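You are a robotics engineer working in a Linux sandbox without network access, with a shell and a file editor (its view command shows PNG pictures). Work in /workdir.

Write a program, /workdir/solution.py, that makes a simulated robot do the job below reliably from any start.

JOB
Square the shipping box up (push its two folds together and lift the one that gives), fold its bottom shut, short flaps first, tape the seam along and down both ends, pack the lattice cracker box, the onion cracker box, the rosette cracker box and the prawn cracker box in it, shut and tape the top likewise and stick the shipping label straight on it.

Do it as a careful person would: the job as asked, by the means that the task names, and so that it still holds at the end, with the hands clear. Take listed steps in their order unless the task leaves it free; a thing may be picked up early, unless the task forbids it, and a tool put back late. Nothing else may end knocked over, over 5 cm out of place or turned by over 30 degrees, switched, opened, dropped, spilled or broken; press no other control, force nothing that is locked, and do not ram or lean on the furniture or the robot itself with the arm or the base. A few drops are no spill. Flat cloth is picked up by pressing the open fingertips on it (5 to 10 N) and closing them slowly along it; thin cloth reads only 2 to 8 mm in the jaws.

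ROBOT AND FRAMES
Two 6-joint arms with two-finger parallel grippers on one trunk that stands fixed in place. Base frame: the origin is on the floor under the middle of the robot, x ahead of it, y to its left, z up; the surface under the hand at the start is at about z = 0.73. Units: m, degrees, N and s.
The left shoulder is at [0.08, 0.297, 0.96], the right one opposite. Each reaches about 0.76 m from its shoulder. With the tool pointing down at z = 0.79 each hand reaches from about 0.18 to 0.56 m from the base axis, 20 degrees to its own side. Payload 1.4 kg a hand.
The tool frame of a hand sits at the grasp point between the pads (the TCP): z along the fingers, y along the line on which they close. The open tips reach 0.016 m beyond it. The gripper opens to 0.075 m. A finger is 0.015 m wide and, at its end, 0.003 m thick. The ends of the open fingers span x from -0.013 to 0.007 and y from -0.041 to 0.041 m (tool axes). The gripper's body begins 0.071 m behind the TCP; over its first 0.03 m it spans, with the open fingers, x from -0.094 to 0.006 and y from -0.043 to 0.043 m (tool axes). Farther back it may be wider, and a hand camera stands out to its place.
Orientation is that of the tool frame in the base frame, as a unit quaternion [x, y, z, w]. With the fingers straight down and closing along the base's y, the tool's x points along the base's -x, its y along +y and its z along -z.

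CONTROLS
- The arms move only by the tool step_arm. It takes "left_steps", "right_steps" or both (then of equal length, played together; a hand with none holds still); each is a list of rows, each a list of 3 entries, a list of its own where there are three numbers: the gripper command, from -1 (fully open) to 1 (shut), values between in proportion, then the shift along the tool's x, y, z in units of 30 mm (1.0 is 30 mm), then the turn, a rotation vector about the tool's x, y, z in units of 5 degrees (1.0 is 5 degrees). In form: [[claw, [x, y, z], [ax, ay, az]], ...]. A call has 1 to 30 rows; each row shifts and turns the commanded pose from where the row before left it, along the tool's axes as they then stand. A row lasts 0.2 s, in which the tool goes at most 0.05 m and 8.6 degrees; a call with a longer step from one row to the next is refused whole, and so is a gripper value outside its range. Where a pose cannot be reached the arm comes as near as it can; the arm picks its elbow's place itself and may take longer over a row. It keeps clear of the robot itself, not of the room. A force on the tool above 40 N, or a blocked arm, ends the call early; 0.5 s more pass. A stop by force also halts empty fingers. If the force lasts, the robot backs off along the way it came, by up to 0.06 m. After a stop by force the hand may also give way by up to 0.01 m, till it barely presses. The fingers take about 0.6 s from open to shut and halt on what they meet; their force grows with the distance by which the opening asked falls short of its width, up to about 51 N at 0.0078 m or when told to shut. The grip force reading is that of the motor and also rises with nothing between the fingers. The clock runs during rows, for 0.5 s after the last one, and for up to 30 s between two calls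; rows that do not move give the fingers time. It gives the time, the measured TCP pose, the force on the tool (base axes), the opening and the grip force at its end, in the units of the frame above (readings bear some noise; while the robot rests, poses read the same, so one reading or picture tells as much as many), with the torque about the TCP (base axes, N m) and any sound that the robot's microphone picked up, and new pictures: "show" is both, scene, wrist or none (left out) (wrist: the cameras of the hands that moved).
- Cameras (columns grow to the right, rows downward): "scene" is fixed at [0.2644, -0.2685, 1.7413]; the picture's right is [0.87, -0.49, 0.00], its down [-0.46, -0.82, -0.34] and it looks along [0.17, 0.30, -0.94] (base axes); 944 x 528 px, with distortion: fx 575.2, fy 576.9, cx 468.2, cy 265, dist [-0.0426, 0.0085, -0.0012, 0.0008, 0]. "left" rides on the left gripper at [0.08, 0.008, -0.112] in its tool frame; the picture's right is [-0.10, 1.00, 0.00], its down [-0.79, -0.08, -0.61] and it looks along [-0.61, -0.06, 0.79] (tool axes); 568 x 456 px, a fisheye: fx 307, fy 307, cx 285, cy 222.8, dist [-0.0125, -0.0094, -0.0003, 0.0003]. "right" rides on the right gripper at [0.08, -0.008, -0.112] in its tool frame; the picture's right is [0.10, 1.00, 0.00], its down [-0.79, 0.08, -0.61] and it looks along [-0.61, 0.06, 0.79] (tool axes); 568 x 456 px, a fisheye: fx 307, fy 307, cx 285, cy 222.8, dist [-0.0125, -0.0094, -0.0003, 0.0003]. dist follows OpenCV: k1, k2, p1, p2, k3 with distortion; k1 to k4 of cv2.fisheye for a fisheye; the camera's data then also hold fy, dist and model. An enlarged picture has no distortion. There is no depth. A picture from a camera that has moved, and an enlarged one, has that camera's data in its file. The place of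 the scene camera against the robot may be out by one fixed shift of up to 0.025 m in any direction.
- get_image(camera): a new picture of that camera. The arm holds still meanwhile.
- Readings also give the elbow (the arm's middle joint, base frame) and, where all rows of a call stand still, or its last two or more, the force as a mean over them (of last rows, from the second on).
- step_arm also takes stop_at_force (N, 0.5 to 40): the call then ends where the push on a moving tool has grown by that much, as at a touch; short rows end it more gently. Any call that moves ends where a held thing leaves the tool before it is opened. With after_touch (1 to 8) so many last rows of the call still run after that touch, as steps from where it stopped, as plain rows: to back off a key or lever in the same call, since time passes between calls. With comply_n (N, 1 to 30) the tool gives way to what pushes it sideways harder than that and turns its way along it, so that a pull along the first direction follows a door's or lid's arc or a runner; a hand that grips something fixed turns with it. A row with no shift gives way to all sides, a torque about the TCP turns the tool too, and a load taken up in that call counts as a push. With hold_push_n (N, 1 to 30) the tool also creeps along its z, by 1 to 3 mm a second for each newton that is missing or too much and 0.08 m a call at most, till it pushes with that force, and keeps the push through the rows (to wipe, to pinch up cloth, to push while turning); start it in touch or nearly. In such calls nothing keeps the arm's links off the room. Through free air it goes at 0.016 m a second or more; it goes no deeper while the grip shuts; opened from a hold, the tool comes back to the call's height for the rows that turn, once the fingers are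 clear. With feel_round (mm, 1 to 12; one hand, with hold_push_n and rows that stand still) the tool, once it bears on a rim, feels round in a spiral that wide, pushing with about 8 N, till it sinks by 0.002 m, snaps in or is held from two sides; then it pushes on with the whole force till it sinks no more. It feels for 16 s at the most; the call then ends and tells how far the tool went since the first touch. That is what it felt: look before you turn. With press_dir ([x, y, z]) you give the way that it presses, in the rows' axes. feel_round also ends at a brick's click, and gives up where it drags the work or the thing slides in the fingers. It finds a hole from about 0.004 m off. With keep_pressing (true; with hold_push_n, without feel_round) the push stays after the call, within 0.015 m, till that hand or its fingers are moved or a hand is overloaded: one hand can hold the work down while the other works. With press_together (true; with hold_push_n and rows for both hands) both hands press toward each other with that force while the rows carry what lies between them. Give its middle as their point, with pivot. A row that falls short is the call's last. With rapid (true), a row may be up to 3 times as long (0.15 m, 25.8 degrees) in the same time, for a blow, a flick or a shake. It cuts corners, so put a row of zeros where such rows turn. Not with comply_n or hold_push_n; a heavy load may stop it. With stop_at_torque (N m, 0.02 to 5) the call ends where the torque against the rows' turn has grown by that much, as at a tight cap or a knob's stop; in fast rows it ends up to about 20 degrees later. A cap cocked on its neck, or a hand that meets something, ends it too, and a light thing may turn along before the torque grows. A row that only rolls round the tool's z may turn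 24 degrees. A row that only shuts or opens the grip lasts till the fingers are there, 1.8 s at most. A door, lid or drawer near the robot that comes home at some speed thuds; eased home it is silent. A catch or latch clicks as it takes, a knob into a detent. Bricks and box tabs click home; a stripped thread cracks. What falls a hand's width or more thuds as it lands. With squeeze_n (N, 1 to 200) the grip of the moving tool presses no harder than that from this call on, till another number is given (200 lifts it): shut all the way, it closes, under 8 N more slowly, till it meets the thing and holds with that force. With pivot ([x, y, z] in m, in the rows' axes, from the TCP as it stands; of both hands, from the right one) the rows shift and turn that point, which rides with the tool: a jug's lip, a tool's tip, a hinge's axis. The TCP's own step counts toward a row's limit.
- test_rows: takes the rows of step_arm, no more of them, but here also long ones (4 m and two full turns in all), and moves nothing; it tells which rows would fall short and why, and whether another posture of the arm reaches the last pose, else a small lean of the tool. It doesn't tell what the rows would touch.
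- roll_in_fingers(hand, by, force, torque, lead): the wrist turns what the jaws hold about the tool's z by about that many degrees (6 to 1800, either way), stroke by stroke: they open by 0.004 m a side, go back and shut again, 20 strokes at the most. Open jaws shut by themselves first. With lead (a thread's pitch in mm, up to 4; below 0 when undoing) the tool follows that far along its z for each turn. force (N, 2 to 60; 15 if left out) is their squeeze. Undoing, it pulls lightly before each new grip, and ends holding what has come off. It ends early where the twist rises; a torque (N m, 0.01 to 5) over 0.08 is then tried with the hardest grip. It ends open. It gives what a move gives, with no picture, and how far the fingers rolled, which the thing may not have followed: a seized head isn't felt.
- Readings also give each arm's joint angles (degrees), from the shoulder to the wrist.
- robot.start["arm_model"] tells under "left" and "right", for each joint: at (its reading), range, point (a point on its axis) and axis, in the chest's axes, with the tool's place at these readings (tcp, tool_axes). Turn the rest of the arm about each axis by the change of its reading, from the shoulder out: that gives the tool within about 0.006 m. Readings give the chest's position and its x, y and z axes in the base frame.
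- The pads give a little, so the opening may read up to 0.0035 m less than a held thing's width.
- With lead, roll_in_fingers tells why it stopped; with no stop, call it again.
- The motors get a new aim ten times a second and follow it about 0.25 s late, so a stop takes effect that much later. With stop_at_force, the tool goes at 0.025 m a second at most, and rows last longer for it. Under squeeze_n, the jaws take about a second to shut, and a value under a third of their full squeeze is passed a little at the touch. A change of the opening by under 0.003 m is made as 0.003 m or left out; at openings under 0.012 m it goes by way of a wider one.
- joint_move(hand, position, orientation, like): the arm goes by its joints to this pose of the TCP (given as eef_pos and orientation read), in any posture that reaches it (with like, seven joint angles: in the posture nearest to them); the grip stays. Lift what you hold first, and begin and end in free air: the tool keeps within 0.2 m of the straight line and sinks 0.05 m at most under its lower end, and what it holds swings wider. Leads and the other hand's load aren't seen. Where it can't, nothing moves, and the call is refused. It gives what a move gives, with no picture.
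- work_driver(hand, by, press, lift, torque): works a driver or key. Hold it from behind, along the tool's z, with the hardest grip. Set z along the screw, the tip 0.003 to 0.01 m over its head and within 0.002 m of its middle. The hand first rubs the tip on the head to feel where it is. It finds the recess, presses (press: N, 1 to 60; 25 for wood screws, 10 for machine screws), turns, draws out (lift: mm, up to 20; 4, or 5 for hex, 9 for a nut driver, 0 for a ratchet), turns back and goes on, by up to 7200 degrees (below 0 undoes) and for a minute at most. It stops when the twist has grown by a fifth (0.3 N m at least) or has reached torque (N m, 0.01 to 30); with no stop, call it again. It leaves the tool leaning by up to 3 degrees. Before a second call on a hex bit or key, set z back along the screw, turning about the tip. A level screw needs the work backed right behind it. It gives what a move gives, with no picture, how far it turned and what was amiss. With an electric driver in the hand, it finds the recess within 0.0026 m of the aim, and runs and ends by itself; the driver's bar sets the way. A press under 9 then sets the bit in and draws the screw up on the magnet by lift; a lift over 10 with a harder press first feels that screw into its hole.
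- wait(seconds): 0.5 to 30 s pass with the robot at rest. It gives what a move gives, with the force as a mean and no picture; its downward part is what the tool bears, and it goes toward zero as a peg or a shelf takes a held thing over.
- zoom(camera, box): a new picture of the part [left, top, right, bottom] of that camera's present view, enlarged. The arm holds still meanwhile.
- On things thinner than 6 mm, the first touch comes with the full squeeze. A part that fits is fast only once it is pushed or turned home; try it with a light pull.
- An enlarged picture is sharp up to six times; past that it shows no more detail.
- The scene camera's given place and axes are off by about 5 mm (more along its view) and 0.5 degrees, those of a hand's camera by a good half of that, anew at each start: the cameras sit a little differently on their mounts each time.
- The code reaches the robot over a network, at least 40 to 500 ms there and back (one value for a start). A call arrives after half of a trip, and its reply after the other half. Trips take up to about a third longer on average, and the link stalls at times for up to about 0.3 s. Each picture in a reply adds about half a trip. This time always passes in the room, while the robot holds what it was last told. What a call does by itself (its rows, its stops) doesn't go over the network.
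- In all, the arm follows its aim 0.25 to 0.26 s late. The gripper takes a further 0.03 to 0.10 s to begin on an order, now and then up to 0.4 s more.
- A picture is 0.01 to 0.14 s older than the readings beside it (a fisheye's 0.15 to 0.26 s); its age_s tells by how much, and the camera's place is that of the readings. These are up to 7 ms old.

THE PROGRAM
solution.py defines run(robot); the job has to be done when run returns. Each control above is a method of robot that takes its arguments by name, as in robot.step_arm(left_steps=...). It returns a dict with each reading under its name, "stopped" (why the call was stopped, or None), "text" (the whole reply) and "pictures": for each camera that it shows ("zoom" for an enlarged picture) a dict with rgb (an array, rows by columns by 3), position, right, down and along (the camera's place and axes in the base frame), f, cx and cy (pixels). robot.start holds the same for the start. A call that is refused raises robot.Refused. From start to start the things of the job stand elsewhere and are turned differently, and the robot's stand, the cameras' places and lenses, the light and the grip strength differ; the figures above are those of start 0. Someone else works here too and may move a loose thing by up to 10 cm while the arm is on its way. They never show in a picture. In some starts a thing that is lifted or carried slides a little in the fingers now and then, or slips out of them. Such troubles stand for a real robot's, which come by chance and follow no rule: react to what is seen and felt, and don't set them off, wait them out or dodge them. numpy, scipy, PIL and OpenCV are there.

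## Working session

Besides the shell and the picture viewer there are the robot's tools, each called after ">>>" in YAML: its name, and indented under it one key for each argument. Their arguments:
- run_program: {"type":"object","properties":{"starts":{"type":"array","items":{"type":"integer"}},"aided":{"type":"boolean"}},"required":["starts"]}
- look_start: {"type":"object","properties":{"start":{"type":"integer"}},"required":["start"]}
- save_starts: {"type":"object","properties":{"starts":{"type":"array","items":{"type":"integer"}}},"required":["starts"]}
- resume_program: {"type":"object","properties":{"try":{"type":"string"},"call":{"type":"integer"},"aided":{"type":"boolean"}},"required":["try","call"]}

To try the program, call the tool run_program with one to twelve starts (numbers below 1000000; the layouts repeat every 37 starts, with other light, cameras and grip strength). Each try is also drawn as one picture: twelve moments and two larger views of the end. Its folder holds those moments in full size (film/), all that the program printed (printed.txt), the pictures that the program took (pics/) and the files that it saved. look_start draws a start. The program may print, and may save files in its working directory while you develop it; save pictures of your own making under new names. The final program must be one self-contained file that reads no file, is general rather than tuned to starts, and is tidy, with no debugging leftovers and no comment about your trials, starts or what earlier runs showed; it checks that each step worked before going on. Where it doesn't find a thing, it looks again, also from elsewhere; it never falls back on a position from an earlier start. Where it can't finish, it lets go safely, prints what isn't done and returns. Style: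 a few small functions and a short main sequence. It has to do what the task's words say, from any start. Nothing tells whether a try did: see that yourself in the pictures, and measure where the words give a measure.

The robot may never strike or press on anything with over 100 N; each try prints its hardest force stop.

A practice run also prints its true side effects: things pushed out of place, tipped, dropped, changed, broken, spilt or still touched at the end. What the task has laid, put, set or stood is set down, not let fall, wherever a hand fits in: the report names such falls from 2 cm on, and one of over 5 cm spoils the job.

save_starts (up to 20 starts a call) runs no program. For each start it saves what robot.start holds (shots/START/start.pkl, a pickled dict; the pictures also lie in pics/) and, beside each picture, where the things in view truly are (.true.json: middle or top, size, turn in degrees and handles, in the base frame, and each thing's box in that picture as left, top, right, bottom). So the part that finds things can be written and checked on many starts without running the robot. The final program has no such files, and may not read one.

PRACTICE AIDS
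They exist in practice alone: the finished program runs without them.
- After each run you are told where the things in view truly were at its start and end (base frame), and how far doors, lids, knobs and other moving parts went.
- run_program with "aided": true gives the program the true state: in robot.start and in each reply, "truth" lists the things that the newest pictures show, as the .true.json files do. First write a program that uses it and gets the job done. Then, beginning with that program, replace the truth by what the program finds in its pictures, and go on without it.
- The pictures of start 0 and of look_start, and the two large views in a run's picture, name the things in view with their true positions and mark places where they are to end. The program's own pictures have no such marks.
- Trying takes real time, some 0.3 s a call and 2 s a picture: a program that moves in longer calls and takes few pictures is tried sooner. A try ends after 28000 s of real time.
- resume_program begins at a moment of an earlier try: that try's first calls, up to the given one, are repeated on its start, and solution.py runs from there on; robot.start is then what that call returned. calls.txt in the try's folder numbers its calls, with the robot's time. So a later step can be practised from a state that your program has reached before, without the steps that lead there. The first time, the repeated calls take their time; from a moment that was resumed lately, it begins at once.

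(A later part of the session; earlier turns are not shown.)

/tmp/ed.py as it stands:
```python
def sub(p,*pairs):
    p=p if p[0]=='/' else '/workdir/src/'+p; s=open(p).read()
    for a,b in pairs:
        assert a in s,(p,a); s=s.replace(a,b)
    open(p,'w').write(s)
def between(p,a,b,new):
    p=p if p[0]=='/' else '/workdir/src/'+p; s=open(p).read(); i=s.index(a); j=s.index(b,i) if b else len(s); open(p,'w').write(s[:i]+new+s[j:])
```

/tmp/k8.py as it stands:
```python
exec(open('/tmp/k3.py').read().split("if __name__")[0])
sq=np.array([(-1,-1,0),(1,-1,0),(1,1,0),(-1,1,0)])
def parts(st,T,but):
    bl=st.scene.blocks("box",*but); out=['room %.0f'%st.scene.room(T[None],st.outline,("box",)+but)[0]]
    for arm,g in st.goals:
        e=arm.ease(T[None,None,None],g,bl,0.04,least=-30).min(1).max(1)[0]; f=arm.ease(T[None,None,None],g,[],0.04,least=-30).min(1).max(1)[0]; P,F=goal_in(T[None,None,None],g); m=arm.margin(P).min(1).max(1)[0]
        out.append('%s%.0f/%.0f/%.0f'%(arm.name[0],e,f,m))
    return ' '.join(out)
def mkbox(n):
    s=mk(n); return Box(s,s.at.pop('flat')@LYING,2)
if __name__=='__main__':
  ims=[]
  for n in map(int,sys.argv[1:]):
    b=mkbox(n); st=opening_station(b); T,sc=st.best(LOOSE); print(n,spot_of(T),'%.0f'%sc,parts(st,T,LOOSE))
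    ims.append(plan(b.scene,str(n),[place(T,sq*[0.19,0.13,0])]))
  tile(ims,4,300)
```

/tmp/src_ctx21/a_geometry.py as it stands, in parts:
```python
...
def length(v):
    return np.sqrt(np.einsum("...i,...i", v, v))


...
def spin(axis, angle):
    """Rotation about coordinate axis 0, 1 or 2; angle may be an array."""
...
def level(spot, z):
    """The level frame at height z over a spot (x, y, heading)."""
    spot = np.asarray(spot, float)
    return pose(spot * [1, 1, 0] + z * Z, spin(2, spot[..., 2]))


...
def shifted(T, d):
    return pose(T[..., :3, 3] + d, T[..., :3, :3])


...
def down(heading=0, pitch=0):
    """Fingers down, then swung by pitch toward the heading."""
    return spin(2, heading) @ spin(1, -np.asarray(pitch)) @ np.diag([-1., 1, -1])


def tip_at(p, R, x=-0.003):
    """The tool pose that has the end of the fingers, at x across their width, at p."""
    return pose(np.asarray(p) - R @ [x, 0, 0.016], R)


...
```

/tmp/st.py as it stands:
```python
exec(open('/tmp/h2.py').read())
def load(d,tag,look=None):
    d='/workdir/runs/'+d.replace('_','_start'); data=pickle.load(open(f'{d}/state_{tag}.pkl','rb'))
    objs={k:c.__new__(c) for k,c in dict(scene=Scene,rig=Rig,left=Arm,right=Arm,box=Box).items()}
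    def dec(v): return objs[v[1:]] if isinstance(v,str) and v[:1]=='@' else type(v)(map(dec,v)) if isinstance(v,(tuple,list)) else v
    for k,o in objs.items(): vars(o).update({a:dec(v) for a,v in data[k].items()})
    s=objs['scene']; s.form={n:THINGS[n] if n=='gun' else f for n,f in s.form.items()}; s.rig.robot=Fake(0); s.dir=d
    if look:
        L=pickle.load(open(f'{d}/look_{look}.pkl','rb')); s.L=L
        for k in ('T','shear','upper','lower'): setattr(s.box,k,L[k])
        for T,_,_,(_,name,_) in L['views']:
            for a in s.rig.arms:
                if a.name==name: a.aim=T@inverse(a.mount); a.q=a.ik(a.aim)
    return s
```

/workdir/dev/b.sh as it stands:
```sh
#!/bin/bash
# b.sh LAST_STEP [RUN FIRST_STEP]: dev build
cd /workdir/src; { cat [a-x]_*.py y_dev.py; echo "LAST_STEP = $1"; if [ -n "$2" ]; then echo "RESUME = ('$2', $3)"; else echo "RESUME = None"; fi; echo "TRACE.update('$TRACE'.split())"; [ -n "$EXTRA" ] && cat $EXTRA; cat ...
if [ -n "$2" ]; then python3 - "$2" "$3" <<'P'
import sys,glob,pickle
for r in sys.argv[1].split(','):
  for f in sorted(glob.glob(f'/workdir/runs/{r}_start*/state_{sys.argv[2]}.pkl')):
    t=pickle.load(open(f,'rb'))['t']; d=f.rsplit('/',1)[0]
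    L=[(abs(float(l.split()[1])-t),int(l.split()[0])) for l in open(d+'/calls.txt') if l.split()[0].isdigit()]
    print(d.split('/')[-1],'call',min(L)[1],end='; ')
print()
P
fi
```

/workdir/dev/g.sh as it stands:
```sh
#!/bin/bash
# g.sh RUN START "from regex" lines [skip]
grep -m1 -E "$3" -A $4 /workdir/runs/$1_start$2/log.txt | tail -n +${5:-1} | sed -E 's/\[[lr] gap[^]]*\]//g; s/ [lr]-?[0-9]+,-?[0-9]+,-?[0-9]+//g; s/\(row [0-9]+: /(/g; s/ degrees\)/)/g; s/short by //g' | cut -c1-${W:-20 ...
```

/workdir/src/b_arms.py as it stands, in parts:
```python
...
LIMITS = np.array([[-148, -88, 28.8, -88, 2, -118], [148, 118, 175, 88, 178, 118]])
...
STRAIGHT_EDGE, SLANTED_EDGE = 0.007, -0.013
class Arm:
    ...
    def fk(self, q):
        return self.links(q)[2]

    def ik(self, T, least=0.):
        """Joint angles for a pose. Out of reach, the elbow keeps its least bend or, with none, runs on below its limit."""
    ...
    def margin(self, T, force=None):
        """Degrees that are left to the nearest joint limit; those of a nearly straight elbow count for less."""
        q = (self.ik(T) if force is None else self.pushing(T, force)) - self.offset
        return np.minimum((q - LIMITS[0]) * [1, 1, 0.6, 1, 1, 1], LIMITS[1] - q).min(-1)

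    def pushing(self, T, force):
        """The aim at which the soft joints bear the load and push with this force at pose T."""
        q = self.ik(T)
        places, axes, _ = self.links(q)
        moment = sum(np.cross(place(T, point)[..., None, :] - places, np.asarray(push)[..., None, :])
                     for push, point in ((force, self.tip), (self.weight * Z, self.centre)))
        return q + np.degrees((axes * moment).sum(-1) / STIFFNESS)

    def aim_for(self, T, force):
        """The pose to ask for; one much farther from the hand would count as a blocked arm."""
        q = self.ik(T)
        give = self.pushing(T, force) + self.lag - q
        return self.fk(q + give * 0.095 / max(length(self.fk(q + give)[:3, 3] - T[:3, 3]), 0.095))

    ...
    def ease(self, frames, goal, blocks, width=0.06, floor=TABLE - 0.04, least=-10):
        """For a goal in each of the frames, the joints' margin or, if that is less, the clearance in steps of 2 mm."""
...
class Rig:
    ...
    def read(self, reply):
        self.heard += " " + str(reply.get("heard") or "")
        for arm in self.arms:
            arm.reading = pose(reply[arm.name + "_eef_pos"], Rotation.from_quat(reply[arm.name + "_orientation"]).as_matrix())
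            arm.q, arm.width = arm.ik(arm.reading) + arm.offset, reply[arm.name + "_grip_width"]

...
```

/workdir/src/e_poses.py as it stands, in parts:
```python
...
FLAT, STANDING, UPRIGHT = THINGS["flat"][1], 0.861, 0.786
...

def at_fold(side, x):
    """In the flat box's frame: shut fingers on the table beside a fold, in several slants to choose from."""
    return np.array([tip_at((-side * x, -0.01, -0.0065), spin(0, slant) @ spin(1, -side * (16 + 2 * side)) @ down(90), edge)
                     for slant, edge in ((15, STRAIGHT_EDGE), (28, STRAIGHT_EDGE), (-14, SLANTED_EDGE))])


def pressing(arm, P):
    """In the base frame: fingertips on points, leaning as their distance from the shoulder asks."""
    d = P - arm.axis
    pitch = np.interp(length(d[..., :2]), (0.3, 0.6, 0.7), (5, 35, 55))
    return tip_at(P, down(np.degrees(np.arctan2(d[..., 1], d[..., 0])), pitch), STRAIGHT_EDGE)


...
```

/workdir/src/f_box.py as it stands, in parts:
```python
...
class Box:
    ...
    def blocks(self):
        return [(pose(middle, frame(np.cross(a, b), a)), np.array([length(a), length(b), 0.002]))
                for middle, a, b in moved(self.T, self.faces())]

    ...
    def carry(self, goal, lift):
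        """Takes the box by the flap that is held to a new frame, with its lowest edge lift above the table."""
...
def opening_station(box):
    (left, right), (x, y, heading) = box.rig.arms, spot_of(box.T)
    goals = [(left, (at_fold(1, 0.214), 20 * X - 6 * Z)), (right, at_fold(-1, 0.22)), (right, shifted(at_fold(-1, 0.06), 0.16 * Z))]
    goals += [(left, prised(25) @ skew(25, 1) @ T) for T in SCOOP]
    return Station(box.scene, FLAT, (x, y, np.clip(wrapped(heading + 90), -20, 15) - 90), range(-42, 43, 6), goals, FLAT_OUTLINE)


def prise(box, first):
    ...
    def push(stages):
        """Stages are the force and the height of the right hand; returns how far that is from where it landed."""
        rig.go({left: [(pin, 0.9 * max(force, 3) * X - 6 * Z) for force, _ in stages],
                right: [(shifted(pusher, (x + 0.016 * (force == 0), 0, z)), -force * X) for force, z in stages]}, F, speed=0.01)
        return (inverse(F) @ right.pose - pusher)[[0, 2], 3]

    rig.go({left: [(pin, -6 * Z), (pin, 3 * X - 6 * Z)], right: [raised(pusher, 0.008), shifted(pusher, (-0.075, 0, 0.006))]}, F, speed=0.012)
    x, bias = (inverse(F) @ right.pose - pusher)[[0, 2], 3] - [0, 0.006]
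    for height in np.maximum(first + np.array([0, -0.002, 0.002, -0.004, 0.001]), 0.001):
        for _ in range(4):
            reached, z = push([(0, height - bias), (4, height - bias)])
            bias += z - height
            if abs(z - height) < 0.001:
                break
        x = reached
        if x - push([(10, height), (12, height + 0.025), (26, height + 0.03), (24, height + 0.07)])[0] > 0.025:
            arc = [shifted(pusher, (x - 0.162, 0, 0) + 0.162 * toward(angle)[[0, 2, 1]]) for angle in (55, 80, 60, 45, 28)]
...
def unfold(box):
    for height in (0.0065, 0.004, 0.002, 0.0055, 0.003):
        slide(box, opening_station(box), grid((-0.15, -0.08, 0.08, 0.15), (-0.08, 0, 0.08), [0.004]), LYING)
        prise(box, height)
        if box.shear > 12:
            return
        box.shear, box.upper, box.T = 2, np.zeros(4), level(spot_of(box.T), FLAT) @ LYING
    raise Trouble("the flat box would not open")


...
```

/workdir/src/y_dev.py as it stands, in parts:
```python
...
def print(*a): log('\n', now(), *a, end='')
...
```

```bash
cd /workdir && grep -h -o -E "STOP [0-9]+ [^[]*blocked[^[]*(\[[^]]*\] ?)+" runs/1[12][0-9]_start*/log.txt | sed -E 's/STOP [0-9]+ in //; s/the arm was //' | cut -c1-170 | head -50; ls runs/126_start45 | grep -v -E "look_|find_|state_"; sed -n 520,530p runs/126_start45/calls.txt | cut -c1-300
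```

```text
row 3 (left hand): blocked; the commanded pose  [r gap26/6 q1,1,0,-6,-2,1 f4] [l gap61/12 q3,-1,-2,-3,-8,0 f1] 
row 6 (left hand): blocked; the commanded pose  [r gap30/6 q1,1,0,-7,-3,1 f4] [l gap66/14 q3,-2,-2,-3,-10,1 f2] 
row 6 (left hand): blocked; the commanded pose  [r gap35/8 q1,1,-0,-7,-4,1 f4] [l gap66/15 q3,-1,-2,-3,-11,1 f3] 
row 6 (left hand): blocked; the commanded pose  [r gap38/8 q1,1,-0,-8,-4,1 f4] [l gap66/14 q3,-1,-2,-3,-10,1 f1] 
row 5 (left hand): blocked; the commanded pose  [r gap26/6 q1,1,0,-7,-2,1 f4] [l gap63/14 q3,-2,-1,-3,-10,3 f1] 
row 6 (left hand): blocked; the commanded pose  [r gap28/6 q1,1,0,-8,-1,1 f4] [l gap64/14 q3,-2,-1,-3,-10,3 f2] 
row 6 (left hand): blocked; the commanded pose  [r gap28/6 q0,2,-0,-7,-0,0 f3] [l gap66/15 q3,-1,-1,-3,-11,2 f2] 
row 6 (left hand): blocked; the commanded pose  [r gap28/6 q0,1,-1,-7,1,-0 f3] [l gap67/15 q3,-1,-1,-3,-11,2 f2] 
row 5 (left hand): blocked; the commanded pose  [r gap27/4 q-0,3,0,-5,3,-1 f5] [l gap59/14 q3,-1,-0,-3,-10,2 f2] 
row 5 (left hand): blocked; the commanded pose  [r gap26/4 q-1,3,1,-4,3,-2 f5] [l gap60/14 q3,-1,-0,-3,-10,1 f1] 
row 5 (left hand): blocked; the commanded pose  [r gap28/4 q-1,2,1,-4,4,-2 f4] [l gap59/14 q2,-1,-1,-3,-10,1 f1] 
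row 5 (left hand): blocked; the commanded pose  [r gap27/5 q-1,2,1,-4,4,-1 f5] [l gap57/13 q3,-1,-1,-2,-10,1 f1]
row 9 (right hand): blocked; the commanded pose [r gap106/20 q0,-2,-5,-15,2,-4 f3]
row 11 (left hand): blocked (hand on something  [l gap128/26 q0,-6,9,22,-6,-2 f6] [r gap11/1 q0,2,0,-1,0,0 f2]
row 12 (left hand): blocked; the commanded pose [l gap147/4 q4,-10,50,-37,5,2 f2]
row 3 (left hand): blocked; the commanded pose  [l gap96/2 q1,-13,46,-35,2,1 f2] [r gap5/1 q0,1,0,-1,0,-0 f2] 
row 16 (right hand): blocked (hand on something [r gap110/14 q-1,-40,67,184,12,-205 f6]
row 1 (left hand): blocked; the commanded pose  [r gap43/10 q1,-0,0,-10,-3,2 f1] [l gap69/16 q2,-1,-2,-5,-11,0 f2] 
row 6 (left hand): blocked; the commanded pose  [r gap40/9 q1,0,-1,-8,-3,1 f2] [l gap67/16 q2,-1,-1,-5,-11,0 f1] 
row 1 (left hand): blocked; the commanded pose  [r gap13/3 q0,1,0,-4,-1,0 f2] [l gap53/11 q2,-1,-2,-4,-5,1 f1] 
row 5 (left hand): blocked; the commanded pose  [r gap11/2 q0,1,0,-3,-0,0 f3] [l gap53/11 q2,-1,-2,-6,-5,0 f1] 
row 5 (left hand): blocked; the commanded pose  [r gap16/1 q-0,2,1,-3,1,-0 f3] [l gap51/10 q1,-2,-2,-4,-5,1 f1]
row 4 (left hand): blocked (hand on something o [l gap151/3 q1,16,2,-15,2,1 f3] 
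row 4 (left hand): blocked (hand on something o [l gap116/19 q-0,1,9,9,-4,1 f1] 
row 3 (left hand): blocked (arm near the other  [l gap60/3 q-4,11,-4,-6,0,-1 f1] [r gap21/2 q0,3,-3,-2,0,-0 f2] 
row 8 (left hand): blocked; the commanded pose  [l gap16/2 q-1,1,1,0,-1,-1 f2]
row 3 (left hand): blocked (forearm on somethin [l gap84/8 q-7,4,5,-7,1,1 f2] [r gap8/1 q-1,-1,-0,1,-0,-0 f1] 
row 10 (left hand): blocked; the commanded pose SHORT 710 r (row 9: arm would meet robot's body; short by 0.003 m and 0.0 degrees) [l gap34/3 q-3,2,1,-4,0,0 f4] [r gap12/
row 3 (left hand): blocked; the commanded pose  [l gap39/2 q-3,-10,20,-10,-0,-3 f5]
row 1 (left hand): blocked; the commanded pose  [l gap66/48 q12,-50,117,-131,33,37 f3]
row 2 (left hand): blocked (hand on something o [l gap28/4 q3,1,1,-1,-2,1 f2] [r gap31/3 q2,3,-0,-2,-1,1 f3]
row 4 (left hand): blocked (hand on something o [l gap21/3 q3,-0,1,-0,-1,0 f1] [r gap57/8 q3,-1,6,2,-1,1 f1]
row 5 (left hand): blocked; the commanded pose  [l gap63/8 q0,9,-4,3,-1,-1 f3] [r gap5/2 q1,-2,-0,2,1,-1 f1] 
row 11 (left hand): blocked; the commanded pose [l gap24/4 q-2,12,-26,16,-3,-1 f3] [r gap6/2 q-1,-0,-1,-0,-0,-1 f1]
row 4 (left hand): blocked; the commanded pose  [l gap38/4 q-4,-13,26,-15,-1,-3 f5]
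row 1 (left hand): blocked; the commanded pose  [r gap21/3 q1,2,1,-1,-2,0 f3] [l gap38/8 q1,-1,-0,-4,-5,-1 f1] 
row 4 (left hand): blocked; the commanded pose  [r gap21/3 q1,2,0,-1,-3,0 f3] [l gap46/9 q2,-1,-1,-5,-5,-2 f2] 
row 5 (left hand): blocked; the commanded pose  [r gap25/4 q1,2,1,-0,-2,1 f4] [l gap49/10 q1,-2,-1,-4,-5,-0 f1] 
row 5 (left hand): blocked; the commanded pose  [r gap21/4 q1,2,1,-1,-2,0 f3] [l gap51/10 q1,-2,-2,-4,-6,1 f1] 
row 5 (left hand): blocked; the commanded pose  [r gap19/4 q1,1,0,-1,-3,0 f3] [l gap54/10 q2,-2,-2,-4,-6,1 f1] 
row 5 (left hand): blocked; the commanded pose  [r gap20/4 q1,1,-0,-2,-3,0 f2] [l gap55/11 q2,-1,-2,-4,-6,1 f2] 
row 5 (left hand): blocked; the commanded pose  [r gap19/3 q1,2,1,-2,-3,0 f3] [l gap51/10 q1,-2,-2,-3,-6,2 f1] 
row 5 (left hand): blocked; the commanded pose  [r gap16/3 q0,2,1,-3,-3,0 f4] [l gap54/11 q1,-2,-1,-3,-7,2 f2] 
row 5 (left hand): blocked; the commanded pose  [r gap15/2 q0,2,1,-4,-1,0 f3] [l gap56/12 q2,-2,-1,-3,-8,2 f1] 
row 5 (left hand): blocked; the commanded pose  [r gap14/2 q0,2,0,-4,-0,-0 f3] [l gap58/13 q2,-2,-1,-4,-9,1 f2] 
row 5 (left hand): blocked; the commanded pose  [r gap21/2 q-0,2,1,-2,2,-1 f3] [l gap51/11 q2,-2,-1,-4,-7,1 f2] 
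row 5 (left hand): blocked; the commanded pose  [r gap22/3 q-0,2,1,-2,2,-1 f3] [l gap51/10 q2,-2,-1,-4,-7,0 f2]
row 7 (left hand): blocked (hand on something o [l gap125/24 q2,5,3,15,-7,4 f2] 
row 11 (left hand): blocked (hand on something  [l gap96/18 q2,4,2,9,-8,3 f2]
row 1 (left hand): blocked; the commanded pose  [r gap28/6 q1,1,-1,-6,2,1 f4] [l gap62/15 q3,1,-1,2,-12,2 f2] 
calls.txt
film
film.png
log.txt
pics
printed.txt
solution.py
520 1239.9 s step_arm
521 1242.0 s step_arm
522 1247.0 s step_arm
523 1252.1 s step_arm
524 1254.1 s step_arm
525 1257.1 s step_arm
526 1260.0 s step_arm
527 1265.2 s step_arm
528 1270.5 s step_arm
529 1273.8 s step_arm
530 1274.1 s get_image
```

```bash
cd /workdir && cat > /tmp/o2.py <<'P'
exec(open('/tmp/st.py').read())
def cap(arm,T,f):
    q=arm.ik(T)
    for F in np.arange(5,45,.5):
        a=arm.fk(arm.pushing(T,F*f))
        if length(a[:3,3]-T[:3,3])>0.095: break
    return F
def fold(side,x,lean,slant):
    return tip_at((-side*x,-0.01,-0.0065), spin(2,12*side*np.sign(slant))@spin(0,slant)@spin(1,-side*lean)@down(90), STRAIGHT_EDGE if slant>0 else SLANTED_EDGE)
for d,spot in (('126_45',(0.529,-0.169,-74)),('118_114',(0.497,-0.133,-69)),('126_49',(0.5,-0.122,-71)),('126_48',(0.506,-0.196,-82)),('126_41',(0.496,-0.151,-83)),('126_47',(0.474,-0.257,-98)),('118_112',(0.423,-0.213,-117)),('122_21',(0.394,-0.243,-128)),('122_31',(0.382,0.009,-128)),('122_6',(0.365,-0.024,-136))):
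    s=load(d,1); L,R=s.rig.arms; F=level(spot,FLAT); out='%-8s'%d; B=s.blocks('box'); R.carry(None)
    for lean in (14,25,35,48):
        P=np.array([fold(-1,0.217,lean,sl) for sl in (15,28,42,-14)]); sc=np.minimum(R.ease(F,P,B,0),R.ease(F,(shifted(P,-0.025*X),-15*X),B,0)); 
        out+=' |%d '%lean+' '.join('%3.0f:%2.0f'%(a,cap(R,F@shifted(T,-0.025*X),-F[:3,0])) for a,T in zip(sc,P))
    print(out)
P
python3 /tmp/o2.py
```

```text
126_45   |14   4:14  16:14  17:13 -59: 5 |25 -14:14   6:14   7:14 -74: 5 |35 -25:10  -3:15  -2:14 -87: 5 |48 -43: 5 -24:14 -11:17 -105: 5
118_114  |14  13:14  16:14  16:14 -49: 5 |25   1:15   6:14   6:14 -64: 5 |35 -18:16  -3:16  -2:14 -77: 5 |48 -35: 5 -17:18 -11:18 -95: 5
126_49   |14  15:14  19:14  21:14 -46: 5 |25   7:15   9:14  12:14 -60: 5 |35 -11:16   0:16   3:15 -72: 5 |48 -28:10  -9:18  -6:18 -89: 5
126_48   |14  15:15  18:14  21:14 -35: 5 |25   6:16   8:14  11:14 -47: 5 |35  -3:16  -1:16   2:15 -59: 5 |48 -16:20 -10:18  -7:18 -75: 5
126_41   |14  14:16  20:16  21:16 -23:11 |25   9:16  14:16  19:15 -34: 5 |35   2:17   5:16  10:16 -44: 5 |48  -8:20  -5:19  -2:18 -58: 5
126_47   |14  14:16  20:16  21:16  -1:18 |25   8:17  12:16  16:16 -15:19 |35   0:18   4:17   7:16 -26:16 |48  -8:21  -5:20  -3:18 -36: 6
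118_112  |14  16:24   7:24   3:23   1:24 |25   8:24   0:24   1:24  -6:25 |35   3:24  -4:24   4:23 -11:27 |48  -3:26  -1:24  10:23 -14:30
122_21   |14 -11:26 -18:25  -6:23  10:26 |25 -20:26 -19:26  -7:26   3:28 |35 -26:26 -13:24 -13:24  -1:29 |48 -16:26  -5:24 -18:23  -4:32
122_31   |14 -17:10 -23:10  -8:11   6:13 |25 -25:10 -19:10 -12:12  -1:15 |35 -26:12 -13:11 -16:12  -8:18 |48 -51:17 -55:16 -40:16 -19:25
122_6    |14 -20:10 -23:10 -12:12   1:12 |25 -25:10 -26:10 -23:12  -4:14 |35 -26:12 -31:12 -36:14  -8:16 |48 -146:18 -35:18 -40:18 -19:24
```

```bash
cd /workdir && cp -r src /tmp/src_ctx22 && cat /tmp/k10.py | cut -c1-250; cat /tmp/m1.py | cut -c1-250
```

```text
exec(open('/tmp/k8.py').read().split("if __name__=='__main__':\n  ims")[0]); exec(open('/tmp/st.py').read().split('\n',1)[1])
def getbox(n):
    if '_' in n:
        b=load(n,0).box
        for a in b.rig.arms: a.folded=Arm(a.name,a.side).folded
        return b
    return mkbox(int(n))
def stations(b): return dict(zip('op st tu pa sL sR tB tT'.split(),[opening_station(b), standing_station(b), turning_station(b), packing_station(b)]+[short_flap_station(b,a) for a in b.rig.arms]+[taping_station(b,z) for z in (STANDING,UPRIGHT)]))
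if __name__=='__main__':
  ims=[]
  for n in sys.argv[1:]:
    b=getbox(n); ex=[]; print(n,'table',spot_of(b.scene.at['table']),'label',spot_of(b.scene.at['label']),'flat',spot_of(b.T))
    for k,st in stations(b).items():
        T,sc=st.best(LOOSE)
        if sc<10: print('  ',k,spot_of(T),'%.0f'%sc,parts(st,T,LOOSE)); ex.append(place(T,sq*([0.19,0.13,0] if k=='op' else [0.11,0.08,0])))
    ims.append(plan(b.scene,str(n),ex))
  tile(ims,4,300)
exec(open('/tmp/k10.py').read().split("if __name__=='__main__':\n  ims")[0])
OUT=[]
def take(scene,arm,name,grip):
    OUT.append('%s:%s%.0f'%(arm.name[0],name[:3],slanted(scene,arm,name,scene.at[name],grip[None])[1][0])); holding(arm,name,grip); scene.aside[name]=scene.at.pop(name); return True
def put(scene,arm,name,T):
    OUT[-1]+='>%.0f(%.2f,%.2f)'%(slanted(scene,arm,name,T,arm.grip[None])[1][0],*T[:2,3]); scene.at[name]=T; arm.carry(None)
def drag_gun(scene): OUT.append('drag'); scene.at['gun']=next_drag(scene)[0][-1]
def stow(*a): a[0].rig.left.carry(None); return True
Scene.park=Scene.watch=Box.look=lambda *a,**k:None
ims=[]
for n in sys.argv[1:]:
    b=getbox(n); OUT.clear(); t=time.time()
    try:
        make_room(b); t=time.time()-t
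        sc=' '.join('%s%.0f'%(k,s) for k,st in stations(b).items() for s in [st.best()[1]] if s<8); OUT.append('|'+sc+'|')
        b.T=packing_station(b).best()[0]; b.shear=90; ims.append(plan(b.scene,n,[place(b.T,sq*[0.11,0.08,0])])); pack(b)
    except Trouble as e: OUT.append(str(e))
    print(n,'%.0fs'%t,*OUT,flush=True)
tile(ims,5,300)
```

```bash
cd /workdir && python3 - <<'P'
exec(open('/tmp/ed.py').read())
sub('b_arms.py',('''        """Degrees that are left to the nearest joint limit; those of a nearly straight elbow count for less."""
        q = (self.ik(T) if force is None else self.pushing(T, force)) - self.offset
        return np.minimum((q - LIMITS[0]) * [1, 1, 0.6, 1, 1, 1], LIMITS[1] - q).min(-1)
''','''        """Degrees that are left to the nearest joint limit; less for a nearly straight elbow, or if the arm is too soft for the force."""
        q = self.ik(T) if force is None else self.pushing(T, force)
        margin = np.minimum((q - self.offset - LIMITS[0]) * [1, 1, 0.6, 1, 1, 1], LIMITS[1] + self.offset - q).min(-1)
        return margin if force is None else np.minimum(margin, 400 * (0.13 - length((self.fk(q) - self.fk(self.ik(T)))[..., :3, 3])))
'''),("give * 0.095 / max(length(self.fk(q + give)[:3, 3] - T[:3, 3]), 0.095))","give * 0.105 / max(length(self.fk(q + give)[:3, 3] - T[:3, 3]), 0.105))"))
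between('e_poses.py','def at_fold','def pressing','''def at_fold(side, x):
    """In the flat box's frame: shut fingers on the table beside a fold, lowest corner first, in several slants to choose from."""
    return np.array([tip_at((-side * x, -0.028, -0.0065), spin(2, 8 * side * np.sign(slant)) @ spin(0, slant) @ spin(1, -side * lean) @ down(90),
                            STRAIGHT_EDGE if slant > 0 else SLANTED_EDGE) for lean in ((28, 18) if side > 0 else [14]) for slant in (15, 28, -14)])


''')
sub('f_box.py',("[(left, (at_fold(1, 0.214), 20 * X - 6 * Z)), (right, at_fold(-1, 0.22)), (right, shifted(at_fold(-1, 0.06), 0.16 * Z))]",
"[(left, (at_fold(1, 0.214), 12 * X - 16 * Z)), (right, at_fold(-1, 0.22)), (right, (at_fold(-1, 0.19), -18 * X)),\n             (right, shifted(at_fold(-1, 0.06), 0.16 * Z))]"),
("(pin, 0.9 * max(force, 3) * X - 6 * Z) for force, _ in stages","(pin, (2 + 0.4 * force) * X - (6 + 0.4 * force) * Z) for force, _ in stages"))
P
grep -n "def at_fold" -A8 src/e_poses.py; time python3 /tmp/k10.py 126_45 118_114 126_49 126_48 126_41 126_47 126_51 126_56 122_31 122_6 122_23 122_36 2>&1 | cut -c1-200
```

```text
96:def at_fold(side, x):
97-    """In the flat box's frame: shut fingers on the table beside a fold, lowest corner first, in several slants to choose from."""
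98-    return np.array([tip_at((-side * x, -0.028, -0.0065), spin(2, 8 * side * np.sign(slant)) @ spin(0, slant) @ spin(1, -side * lean) @ down(90),
99-                            STRAIGHT_EDGE if slant > 0 else SLANTED_EDGE) for lean in ((28, 18) if side > 0 else [14]) for slant in (15, 28, -14)])
100-
101-
102-def pressing(arm, P):
103-    """In the base frame: fingertips on points, leaning as their distance from the shoulder asks."""
104-    d = P - arm.axis
126_45 table [ 0.668 -0.164  0.35 ] label [ 0.613  0.166 -0.267] flat [  0.525  -0.179 -60.952]
   tT [  0.464  -0.148 -40.   ] 9 room 26 l16/16/16 l33/33/33 r47/47/47 r26/26/51 l36/36/36 l18/18/39 l9/9/27 r26/26/28 r26/26/28 r42/42/42 r18/18/18 r11/11/16 r16/16/15 l9/9/9 r47/47/47
118_114 table [ 0.658 -0.137 -2.04 ] label [  0.643   0.231 -18.032] flat [  0.515  -0.137 -71.522]
   tT [  0.476  -0.136 -40.   ] 9 room 37 l16/16/16 l33/33/33 r49/49/49 r25/25/49 l37/37/37 l17/17/40 l10/10/26 r10/27/28 r10/27/28 r43/43/42 r22/22/22 r10/10/15 r20/20/19 l9/9/9 r44/44/44
126_49 table [ 0.621 -0.106  0.992] label [0.64  0.134 3.23 ] flat [ 0.511 -0.087  4.377]
   tT [  0.488  -0.136 -40.   ] 9 room 52 l15/15/15 l32/32/32 r45/45/45 r25/25/47 l35/35/35 l17/17/38 l9/9/23 r15/28/29 r15/28/29 r43/43/43 r22/22/22 r13/13/17 r21/21/19 l9/9/9 r42/42/42
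126_48 table [ 0.627 -0.166  0.277] label [ 0.611  0.202 10.312] flat [  0.457  -0.234 -74.481]
   tT [  0.452  -0.148 -40.   ] 10 room 41 l17/17/17 l33/33/33 r45/45/45 r26/26/53 l38/38/38 l18/18/41 l10/10/29 r19/29/31 r19/29/31 r45/45/45 r17/17/17 r14/14/16 r15/15/13 l10/10/10 r49/49/49
126_41 table [ 0.683 -0.102  1.304] label [ 0.658  0.163 25.928] flat [  0.456  -0.126 -72.866]
126_47 table [ 0.583 -0.146  1.527] label [ 0.566  0.095 24.997] flat [  0.364  -0.197 -76.224]
   op [  0.476  -0.22  -94.224] 10 room 10 l10/18/45 r18/18/54 r12/12/53 r52/52/52 l13/13/41 l27/27/42 l27/27/43 l46/46/46
   tT [  0.416  -0.208 -58.   ] 9 room 42 l16/16/16 l35/35/35 r35/35/43 r27/27/39 l31/31/31 l17/17/36 l9/9/10 r18/31/33 r18/31/33 r32/32/32 r23/23/23 r12/12/27 r17/17/16 l12/12/12 r47/47/47
126_51 table [ 0.662 -0.125 -1.074] label [  0.656   0.121 -10.309] flat [  0.478  -0.11  -88.25 ]
   tT [  0.476  -0.136 -40.   ] 10 room 35 l16/16/16 l33/33/33 r48/48/48 r25/25/49 l36/36/36 l17/17/40 l10/10/24 r27/27/28 r27/27/28 r43/43/42 r22/22/22 r11/11/15 r20/20/18 l10/10/10 r44/44/44
126_56 table [ 0.578 -0.162  0.873] label [ 0.495  0.21  19.755] flat [  0.409  -0.199 -80.163]
   tT [  0.476  -0.148 -46.   ] 10 room 37 l15/15/15 l33/33/33 r46/46/46 r25/25/52 l34/34/34 l17/17/38 l10/10/22 r11/31/32 r11/31/32 r47/47/48 r25/25/25 r18/18/22 r22/22/21 l10/10/10 r46/46/46
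122_31 table [  0.344  -0.308 -45.544] label [  0.546  -0.095 -40.04 ] flat [   0.258   -0.251 -130.993]
   op [   0.392    0.032 -122.   ] -0 room 2 l5/15/44 r10/10/36 r0/0/42 r34/34/34 l-0/-0/1 l8/8/8 l8/8/8 l10/10/10
   tu [  0.356  -0.196 -27.   ] 8 room 12 l10/18/18 l13/13/13 r11/15/15 r8/8/21
   tT [  0.368  -0.124 -46.   ] -6 room 4 l4/4/4 l25/25/25 r26/26/41 r27/27/36 l50/50/50 l21/21/53 l17/17/24 r-4/35/36 r-4/35/36 r30/30/31 r26/26/26 r4/4/26 r14/14/20 l-6/-6/-6 r29/45/45
122_6 table [  0.354  -0.377 -44.682] label [  0.561  -0.113 -39.602] flat [   0.253   -0.274 -164.077]
   op [   0.38    -0.028 -128.   ] 1 room 3 l9/15/41 r3/3/24 r1/1/29 r36/36/36 l1/1/6 l13/13/13 l13/13/13 l15/15/15
   tu [  0.38   -0.208 -27.   ] 9 room 9 l9/18/18 l12/14/14 r13/13/13 r13/13/17
   tT [  0.38   -0.172 -46.   ] 4 room 13 l10/10/12 l29/29/29 r34/34/41 r28/28/37 l43/43/43 l19/19/45 l12/12/28 r4/25/27 r4/25/27 r32/32/32 r17/17/17 r4/4/19 r11/11/10 l4/4/4 r38/44/44
122_23 table [  0.404  -0.393 -47.115] label [  0.617  -0.133 -47.11 ] flat [   0.288   -0.268 -137.155]
   op [   0.38   -0.1  -134.  ] 2 room 2 l8/8/31 r2/2/20 r3/3/24 r40/40/40 l9/9/18 l21/21/25 l21/21/25 l21/21/21
   tT [  0.428  -0.16  -46.   ] 7 room 7 l15/15/15 l32/32/32 r51/51/51 r27/27/49 l39/39/39 l18/18/42 l11/11/23 r11/29/30 r11/29/30 r41/41/41 r22/22/22 r9/9/17 r17/17/16 l8/8/8 r34/53/53
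122_36 table [  0.413  -0.311 -44.773] label [  0.667  -0.014 -42.031] flat [   0.269   -0.225 -147.134]
   op [   0.416   -0.016 -122.   ] 7 room 9 l15/15/40 r18/18/41 r7/7/45 r42/42/42 l7/7/7 l12/12/12 l14/14/14 l18/18/18
   tu [  0.44   -0.004 -15.   ] 3 room 4 l12/12/12 l12/12/12 r12/24/24 r3/20/20
   tT [  0.428  -0.028 -22.   ] -6 room 17 l8/8/8 l22/22/22 r46/46/46 r25/25/45 l51/51/54 l24/24/53 l16/16/36 r-4/26/27 r-4/25/25 r40/40/40 r21/21/21 r8/8/13 r20/20/19 l-6/-6/-6 r41/41/41
real	0m13.072s
user	0m13.117s
sys	0m0.100s
```

```bash
cd /workdir && TRACE="push" dev/b.sh 1 126 1
```

```text
126_start41 call 88; 126_start42 call 105; 126_start45 call 125; 126_start47 call 105; 126_start48 call 106; 126_start49 call 105; 126_start51 call 86; 126_start52 call 71; 126_start54 call 105; 126_start56 call 140; 
```

>>> resume_program:
  try: "126_start45"
  call: 125
  aided: true

```text
start 45: the program ran to its end; ended at 351 s after 46 calls; force stops 0; side effects: none; picture: runs/134_start45/film.png
truly, at the start (base frame, m): shipping box middle [0.487, -0.112, 0.732], turned -61.0 degrees; lattice cracker box middle [0.383, 0.096, 0.749], turned -2.0 degrees; shipping box inside top [0.448, -0.134, 0.813], turned -61.0 degrees; onion cracker box middle [0.408, 0.228, 0.749], turned -55.0 degrees; rosette cracker box middle [0.49, 0.092, 0.749], turned -77.0 degrees; prawn cracker box middle [0.517, 0.21, 0.749], turned 75.0 degrees; shipping label middle [0.617, 0.159, 0.805], turned -91.0 degrees; shipping box left bottom flap middle [0.396, -0.128, 0.738], turned to 0.0 degrees (shut 90.0, open 0.0); shipping box front bottom flap middle [0.407, -0.156, 0.732], turned to 0.0 degrees (shut 90.0, open 0.0); shipping box left wall middle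 [0.472, -0.086, 0.738], turned to 2.0 degrees (shut 90.0, open 0.0); shipping box left top flap middle [0.549, -0.044, 0.738], turned to 0.0 degrees (shut 90.0, open 0.0); shipping box back bottom flap middle [0.483, -0.297, 0.741], turned to 0.0 degrees (shut 90.0, open 0.0); shipping box front top flap middle [0.567, -0.069, 0.732], turned to 0.0 degrees (shut 90.0, open 0.0); label feeder middle [0.643, 0.159, 0.767], turned -91.0 degrees; shipping box back wall middle [0.563, -0.253, 0.741], turned to 178.0 degrees (shut 90.0, open 0.0); shipping box back top flap middle [0.644, -0.209, 0.741], turned to 0.0 degrees (shut 90.0, open 0.0)
truly, at the end (base frame, m): shipping box middle [0.487, -0.053, 0.732], turned -88.0 degrees; lattice cracker box middle [0.445, 0.325, 0.749], turned -1.0 degrees; shipping box inside top [0.442, -0.055, 0.813], turned -88.0 degrees; onion cracker box middle [0.408, 0.228, 0.749], turned -55.0 degrees; rosette cracker box middle [0.65, 0.294, 0.749], turned -30.0 degrees; prawn cracker box middle [0.561, 0.317, 0.749], turned 59.0 degrees; shipping label middle [0.617, 0.159, 0.805], turned -91.0 degrees; shipping box left wall middle [0.485, -0.015, 0.769], turned to 24.5 degrees (shut 90.0, open 0.0); shipping box left bottom flap middle [0.398, -0.019, 0.768], turned to 0.3 degrees (shut 90.0, open 0.0); shipping box right wall middle [0.494, -0.237, 0.765], turned to 24.5 degrees (shut 90.0, open 0.0); shipping box back wall middle [0.492, -0.199, 0.802], turned to 155.5 degrees (shut 90.0, open 0.0); shipping box right bottom flap middle [0.407, -0.24, 0.765], turned to -0.0 degrees (shut 90.0, open 0.0); shipping box back bottom flap middle [0.401, -0.202, 0.802], turned to 0.1 degrees (shut 90.0, open 0.0); shipping box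 left top flap middle [0.572, -0.012, 0.769], turned to 0.0 degrees (shut 90.0, open 0.0); shipping box front bottom flap middle [0.395, -0.057, 0.732], turned to 0.0 degrees (shut 90.0, open 0.0); shipping box right top flap middle [0.581, -0.233, 0.765], turned to -0.1 degrees (shut 90.0, open 0.0)
truly, parts that move: shipping box left bottom flap turns from 90 (shut) to 0 (open) degrees: 0 at the start, 0 to 0.4 on the way, 0.3 at the end; shipping box front bottom flap turns from 90 (shut) to 0 (open) degrees: 0 at the start, 0 to 0 on the way, 0 at the end; shipping box left wall turns from 90 (shut) to 0 (open) degrees: 2 at the start, 2 to 32.5 on the way, 24.5 at the end; shipping box left top flap turns from 90 (shut) to 0 (open) degrees: 0 at the start, 0 to 0 on the way, 0 at the end; shipping box back bottom flap turns from 90 (shut) to 0 (open) degrees: 0 at the start, 0 to 0.1 on the way, 0.1 at the end; shipping box front top flap turns from 90 (shut) to 0 (open) degrees: 0 at the start, 0 to 0.1 on the way, 0 at the end; shipping box back wall turns from 90 (shut) to 0 (open) degrees: 178 at the start, 147.5 to 178 on the way, 155.5 at the end; shipping box back top flap turns from 90 (shut) to 0 (open) degrees: 0 at the start, 0 to 0.5 on the way, 0.5 at the end
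```

```bash
cd /workdir && cut -c1-170 runs/134_start45/log.txt
```

```text
== 1 unfold #0 t=260 spot (0.488,-0.148,-87) 12
 #4 slide (0.525,-0.178,-61) mv1 2[-0,0,0,0] 93 T2[0,-,0,0] e-0,5,-1/0 l0,-1,-2 
 #11 slide (0.497,-0.157,-84) mv13 2[-0,0,0,0] 95 T2[0,-,-0,0] e-0,5,-1/0 l-1,-2,-1 
 #14 slide (0.490,-0.153,-88) mv3 2[-0,0,0,0] 94 T2[0,-,0,0] e-1,5,-1/0 l-1,-3,-1 
 #18 slide (0.490,-0.154,-88) mv1 2[-0,0,0,-0] 96 T2[0,-,0,0] e0,4,-1/0 l-1,-1,-2 r-0,1,-1 
 #23 prise (0.488,-0.153,-88) mv2 2[-0,0,0,-0] 96 T2[0,-0,0,0] e-2,4,-0/0 l-0,-4,-1 r0,2,-0 
  #28 L1660  l1,-2,-0 f-4,0,8 r1,1,2 f5,-1,0 T2[0,-0,0,0] @-20,3,1/91,-0,-1
  #29 L1660  l1,-2,-0 f-3,-0,9 r1,2,5 f5,1,1 T2[0,-0,0,0] @-21,3,1/91,-0,-1
  #30 L1660  l1,-2,-0 f-2,1,8 r1,1,3 f4,1,0 T2[0,-0,0,0] @-21,3,1/91,0,-1
  #31 L1660  l1,-2,-0 f-3,1,8 r0,0,0 f5,2,0 T2[0,-0,0,0] @-21,3,1/91,0,-0
  #32 L1660  l3,-4,-1 f-11,1,15 r-15,-2,2 f16,-0,1 T2[0,-0,0,0] @-27,2,37/91,-9,8
  #33 L1660  l1,-1,-0 f-3,-1,8 r-3,-2,4 f-0,0,0 T2[0,-0,0,0] @-21,2,6/101,-2,3
  #34 L1660  l1,-2,-0 f-2,-0,9 r0,1,5 f5,0,1 T2[0,-0,0,0] @-20,2,0/90,0,-0
  #35 L1660  l1,-2,-1 f-4,-1,9 r-0,0,4 f4,1,1 T2[0,-0,0,0] @-21,2,0/90,0,-0
  #36 L1660  l3,-3,-1 f-11,1,15 r-15,-2,1 f16,-1,2 T2[0,-0,0,0] @-25,1,29/80,-6,5
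  #37 L1660  l1,-2,0 f-3,-1,6 r-2,-0,3 f-1,-2,1 T2[0,-0,0,0] @-20,2,0/90,0,0
  #38 L1660  l1,-2,0 f-3,0,9 r-1,1,2 f6,2,1 T2[0,-0,0,0] @-21,2,0/90,1,0
  #39 L1660  l1,-2,-0 f-4,0,8 r-0,0,0 f4,-1,1 T2[0,-0,0,0] @-21,2,0/90,0,-0
  #40 L1660  l1,-2,-0 f-4,-1,10 r-1,-0,-0 f4,-1,2 T2[0,-0,0,0] @-21,1,0/90,0,-0
  #41 L1660  l3,-4,-1 f-11,-0,15 r-31,-4,11 f13,-1,4 T32[0,-0,0,0] @-34,-0,41/91,-0,-1
 #46 prise (0.489,-0.122,-88) mv45 25[0,-0,0,-0] 36/86 T24[0,-0,0,0] e-1,4,1/0 l-1,-3,-1 r-0,1,0 
== 2 stand_up #46 t=350
```

```bash
cd /workdir && python3 - <<'P'
exec(open('/tmp/ed.py').read())
sub('f_box.py',("for height in (0.0065, 0.004, 0.002, 0.0055, 0.003):","for height in (0.008, 0.0055, 0.003, 0.007, 0.0045):"),("first + np.array([0, -0.002, 0.002, -0.004, 0.001])","first + np.array([0, 0.002, -0.002, -0.004, 0.001])"))
P
W=190 dev/g.sh 126 45 "^== 6 " 40
```

```text
== 6 turn_over #779 t=1688 spot (0.476,-0.028,3) 12
 #784 slide (0.457,-0.127,-42) mv1 91[90,90,93,87] 75 T92[90,90,90,90] e-0,5,-0/0 
 #792 slide (0.487,-0.032,-2) mv12 91[90,90,93,87] 68 T92[90,90,90,90] e1,3,-0/0 
 #796 slide (0.474,-0.019,6) mv13 91[90,90,93,87] 85 T92[90,90,90,90] e-1,4,-0/0 
 #800 slide (0.475,-0.020,6) mv4 91[90,90,93,87] 82 T92[90,90,90,90] e-1,3,-0/0 
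 #804 slide (0.474,-0.022,5) mv2 91[90,90,93,87] 87 T92[90,90,90,90] e-3,4,-0/-0 
 #809 slide (0.475,-0.022,5) mv3 91[90,90,93,87] 82 T92[90,90,90,90] e-1,5,-0/-0 
 #815 roll_over (0.475,-0.023,6) mv1 92[90,90,93,87] 83 T92[90,90,90,90] e-1,4,-0/-0 
 #833 roll_over (0.453,-0.026,3) mv75 91[90,90,90,91] 80/83/33/70/62 T92[-,90,90,90] e0,5,79/-0 
 #833 Trouble: the box did not turn over turn_over check
== 56 recover #833 t=1772
 #842 locate (0.452,-0.026,3) mv1 90[87,90,92,93] 77/78/83/9/38/85/22/33/10/13/60/77 T92[-,90,90,90] e-1,5,79/-0 
 #845 locate (0.452,-0.027,3) mv1 90[86,90,93,94] 76/37/38/44/47/45/45/60/48/56/75 T92[-,90,90,90] e-1,5,79/-0 
== 106 turn_over #845 t=1789 spot (0.476,-0.028,3) 12
 #850 slide (0.454,-0.026,3) mv2 90[86,90,93,94] 82 T92[90,90,-,90] e1,5,79/-0 
 #858 slide (0.455,-0.026,1) mv21 90[86,90,93,94] 48/58 T92[90,90,-,-] e-3,2,79/-0 
 #862 slide (0.477,-0.028,0) mv11 90[86,90,93,94] 59 T92[90,90,90,-] e0,3,79/0 
 #866 slide (0.475,-0.030,1) mv2 90[86,90,93,94] 58/57 T92[90,-,-,90] e-1,2,79/-0 
 #871 roll_over (0.478,-0.028,0) mv3 90[86,90,93,94] 64 T92[90,90,90,90] e3,4,79/0 
 #890 roll_over (0.506,-0.028,0) mv77 91[-0,-0,-2,-1] 24/43/83/13/32 T88[0,-,0,-1] e77,6,-1/-3  spot (0.440,-0.016,-80) 20
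 #894 take (0.506,-0.029,117) mv3 93[-1,-2,-2,-0] 82 T88[0,1,0,-1] e77,5,2/-179 
 #903 take (0.527,-0.018,128) mv24 93[-2,-3,-1,-2] 74 T88[0,1,0,-1] e75,22,3/-180 
 #907 take (0.527,-0.017,129) mv1 93[-3,-3,-2,-2] 75 T88[0,1,0,-1] e75,22,3/-179 
 #916 take (0.544,-0.003,142) mv22 94[-2,-3,-1,-2] 70 T88[0,-,0,-1] e67,41,4/-180 
 #916 Trouble: the left hand got no grip on the flap turn_over take
== 156 recover #916 t=1925
 #925 locate (0.516,-0.058,-66) mv62 90[1,3,4,-10] 55/33/28/58/32/26/65/32 T88[0,-,-,-1] e39,-15,6/2 
== 206 turn_over #925 t=1943 spot (0.440,-0.016,-80) 20
 #930 take (0.529,-0.053,50) mv14 90[3,3,2,-8] 64 T88[0,1,0,-1] e53,-9,6/88 
 #931 Trouble: the left hand cannot reach far enough turn_over take settle
== 256 recover #931 t=1961
```

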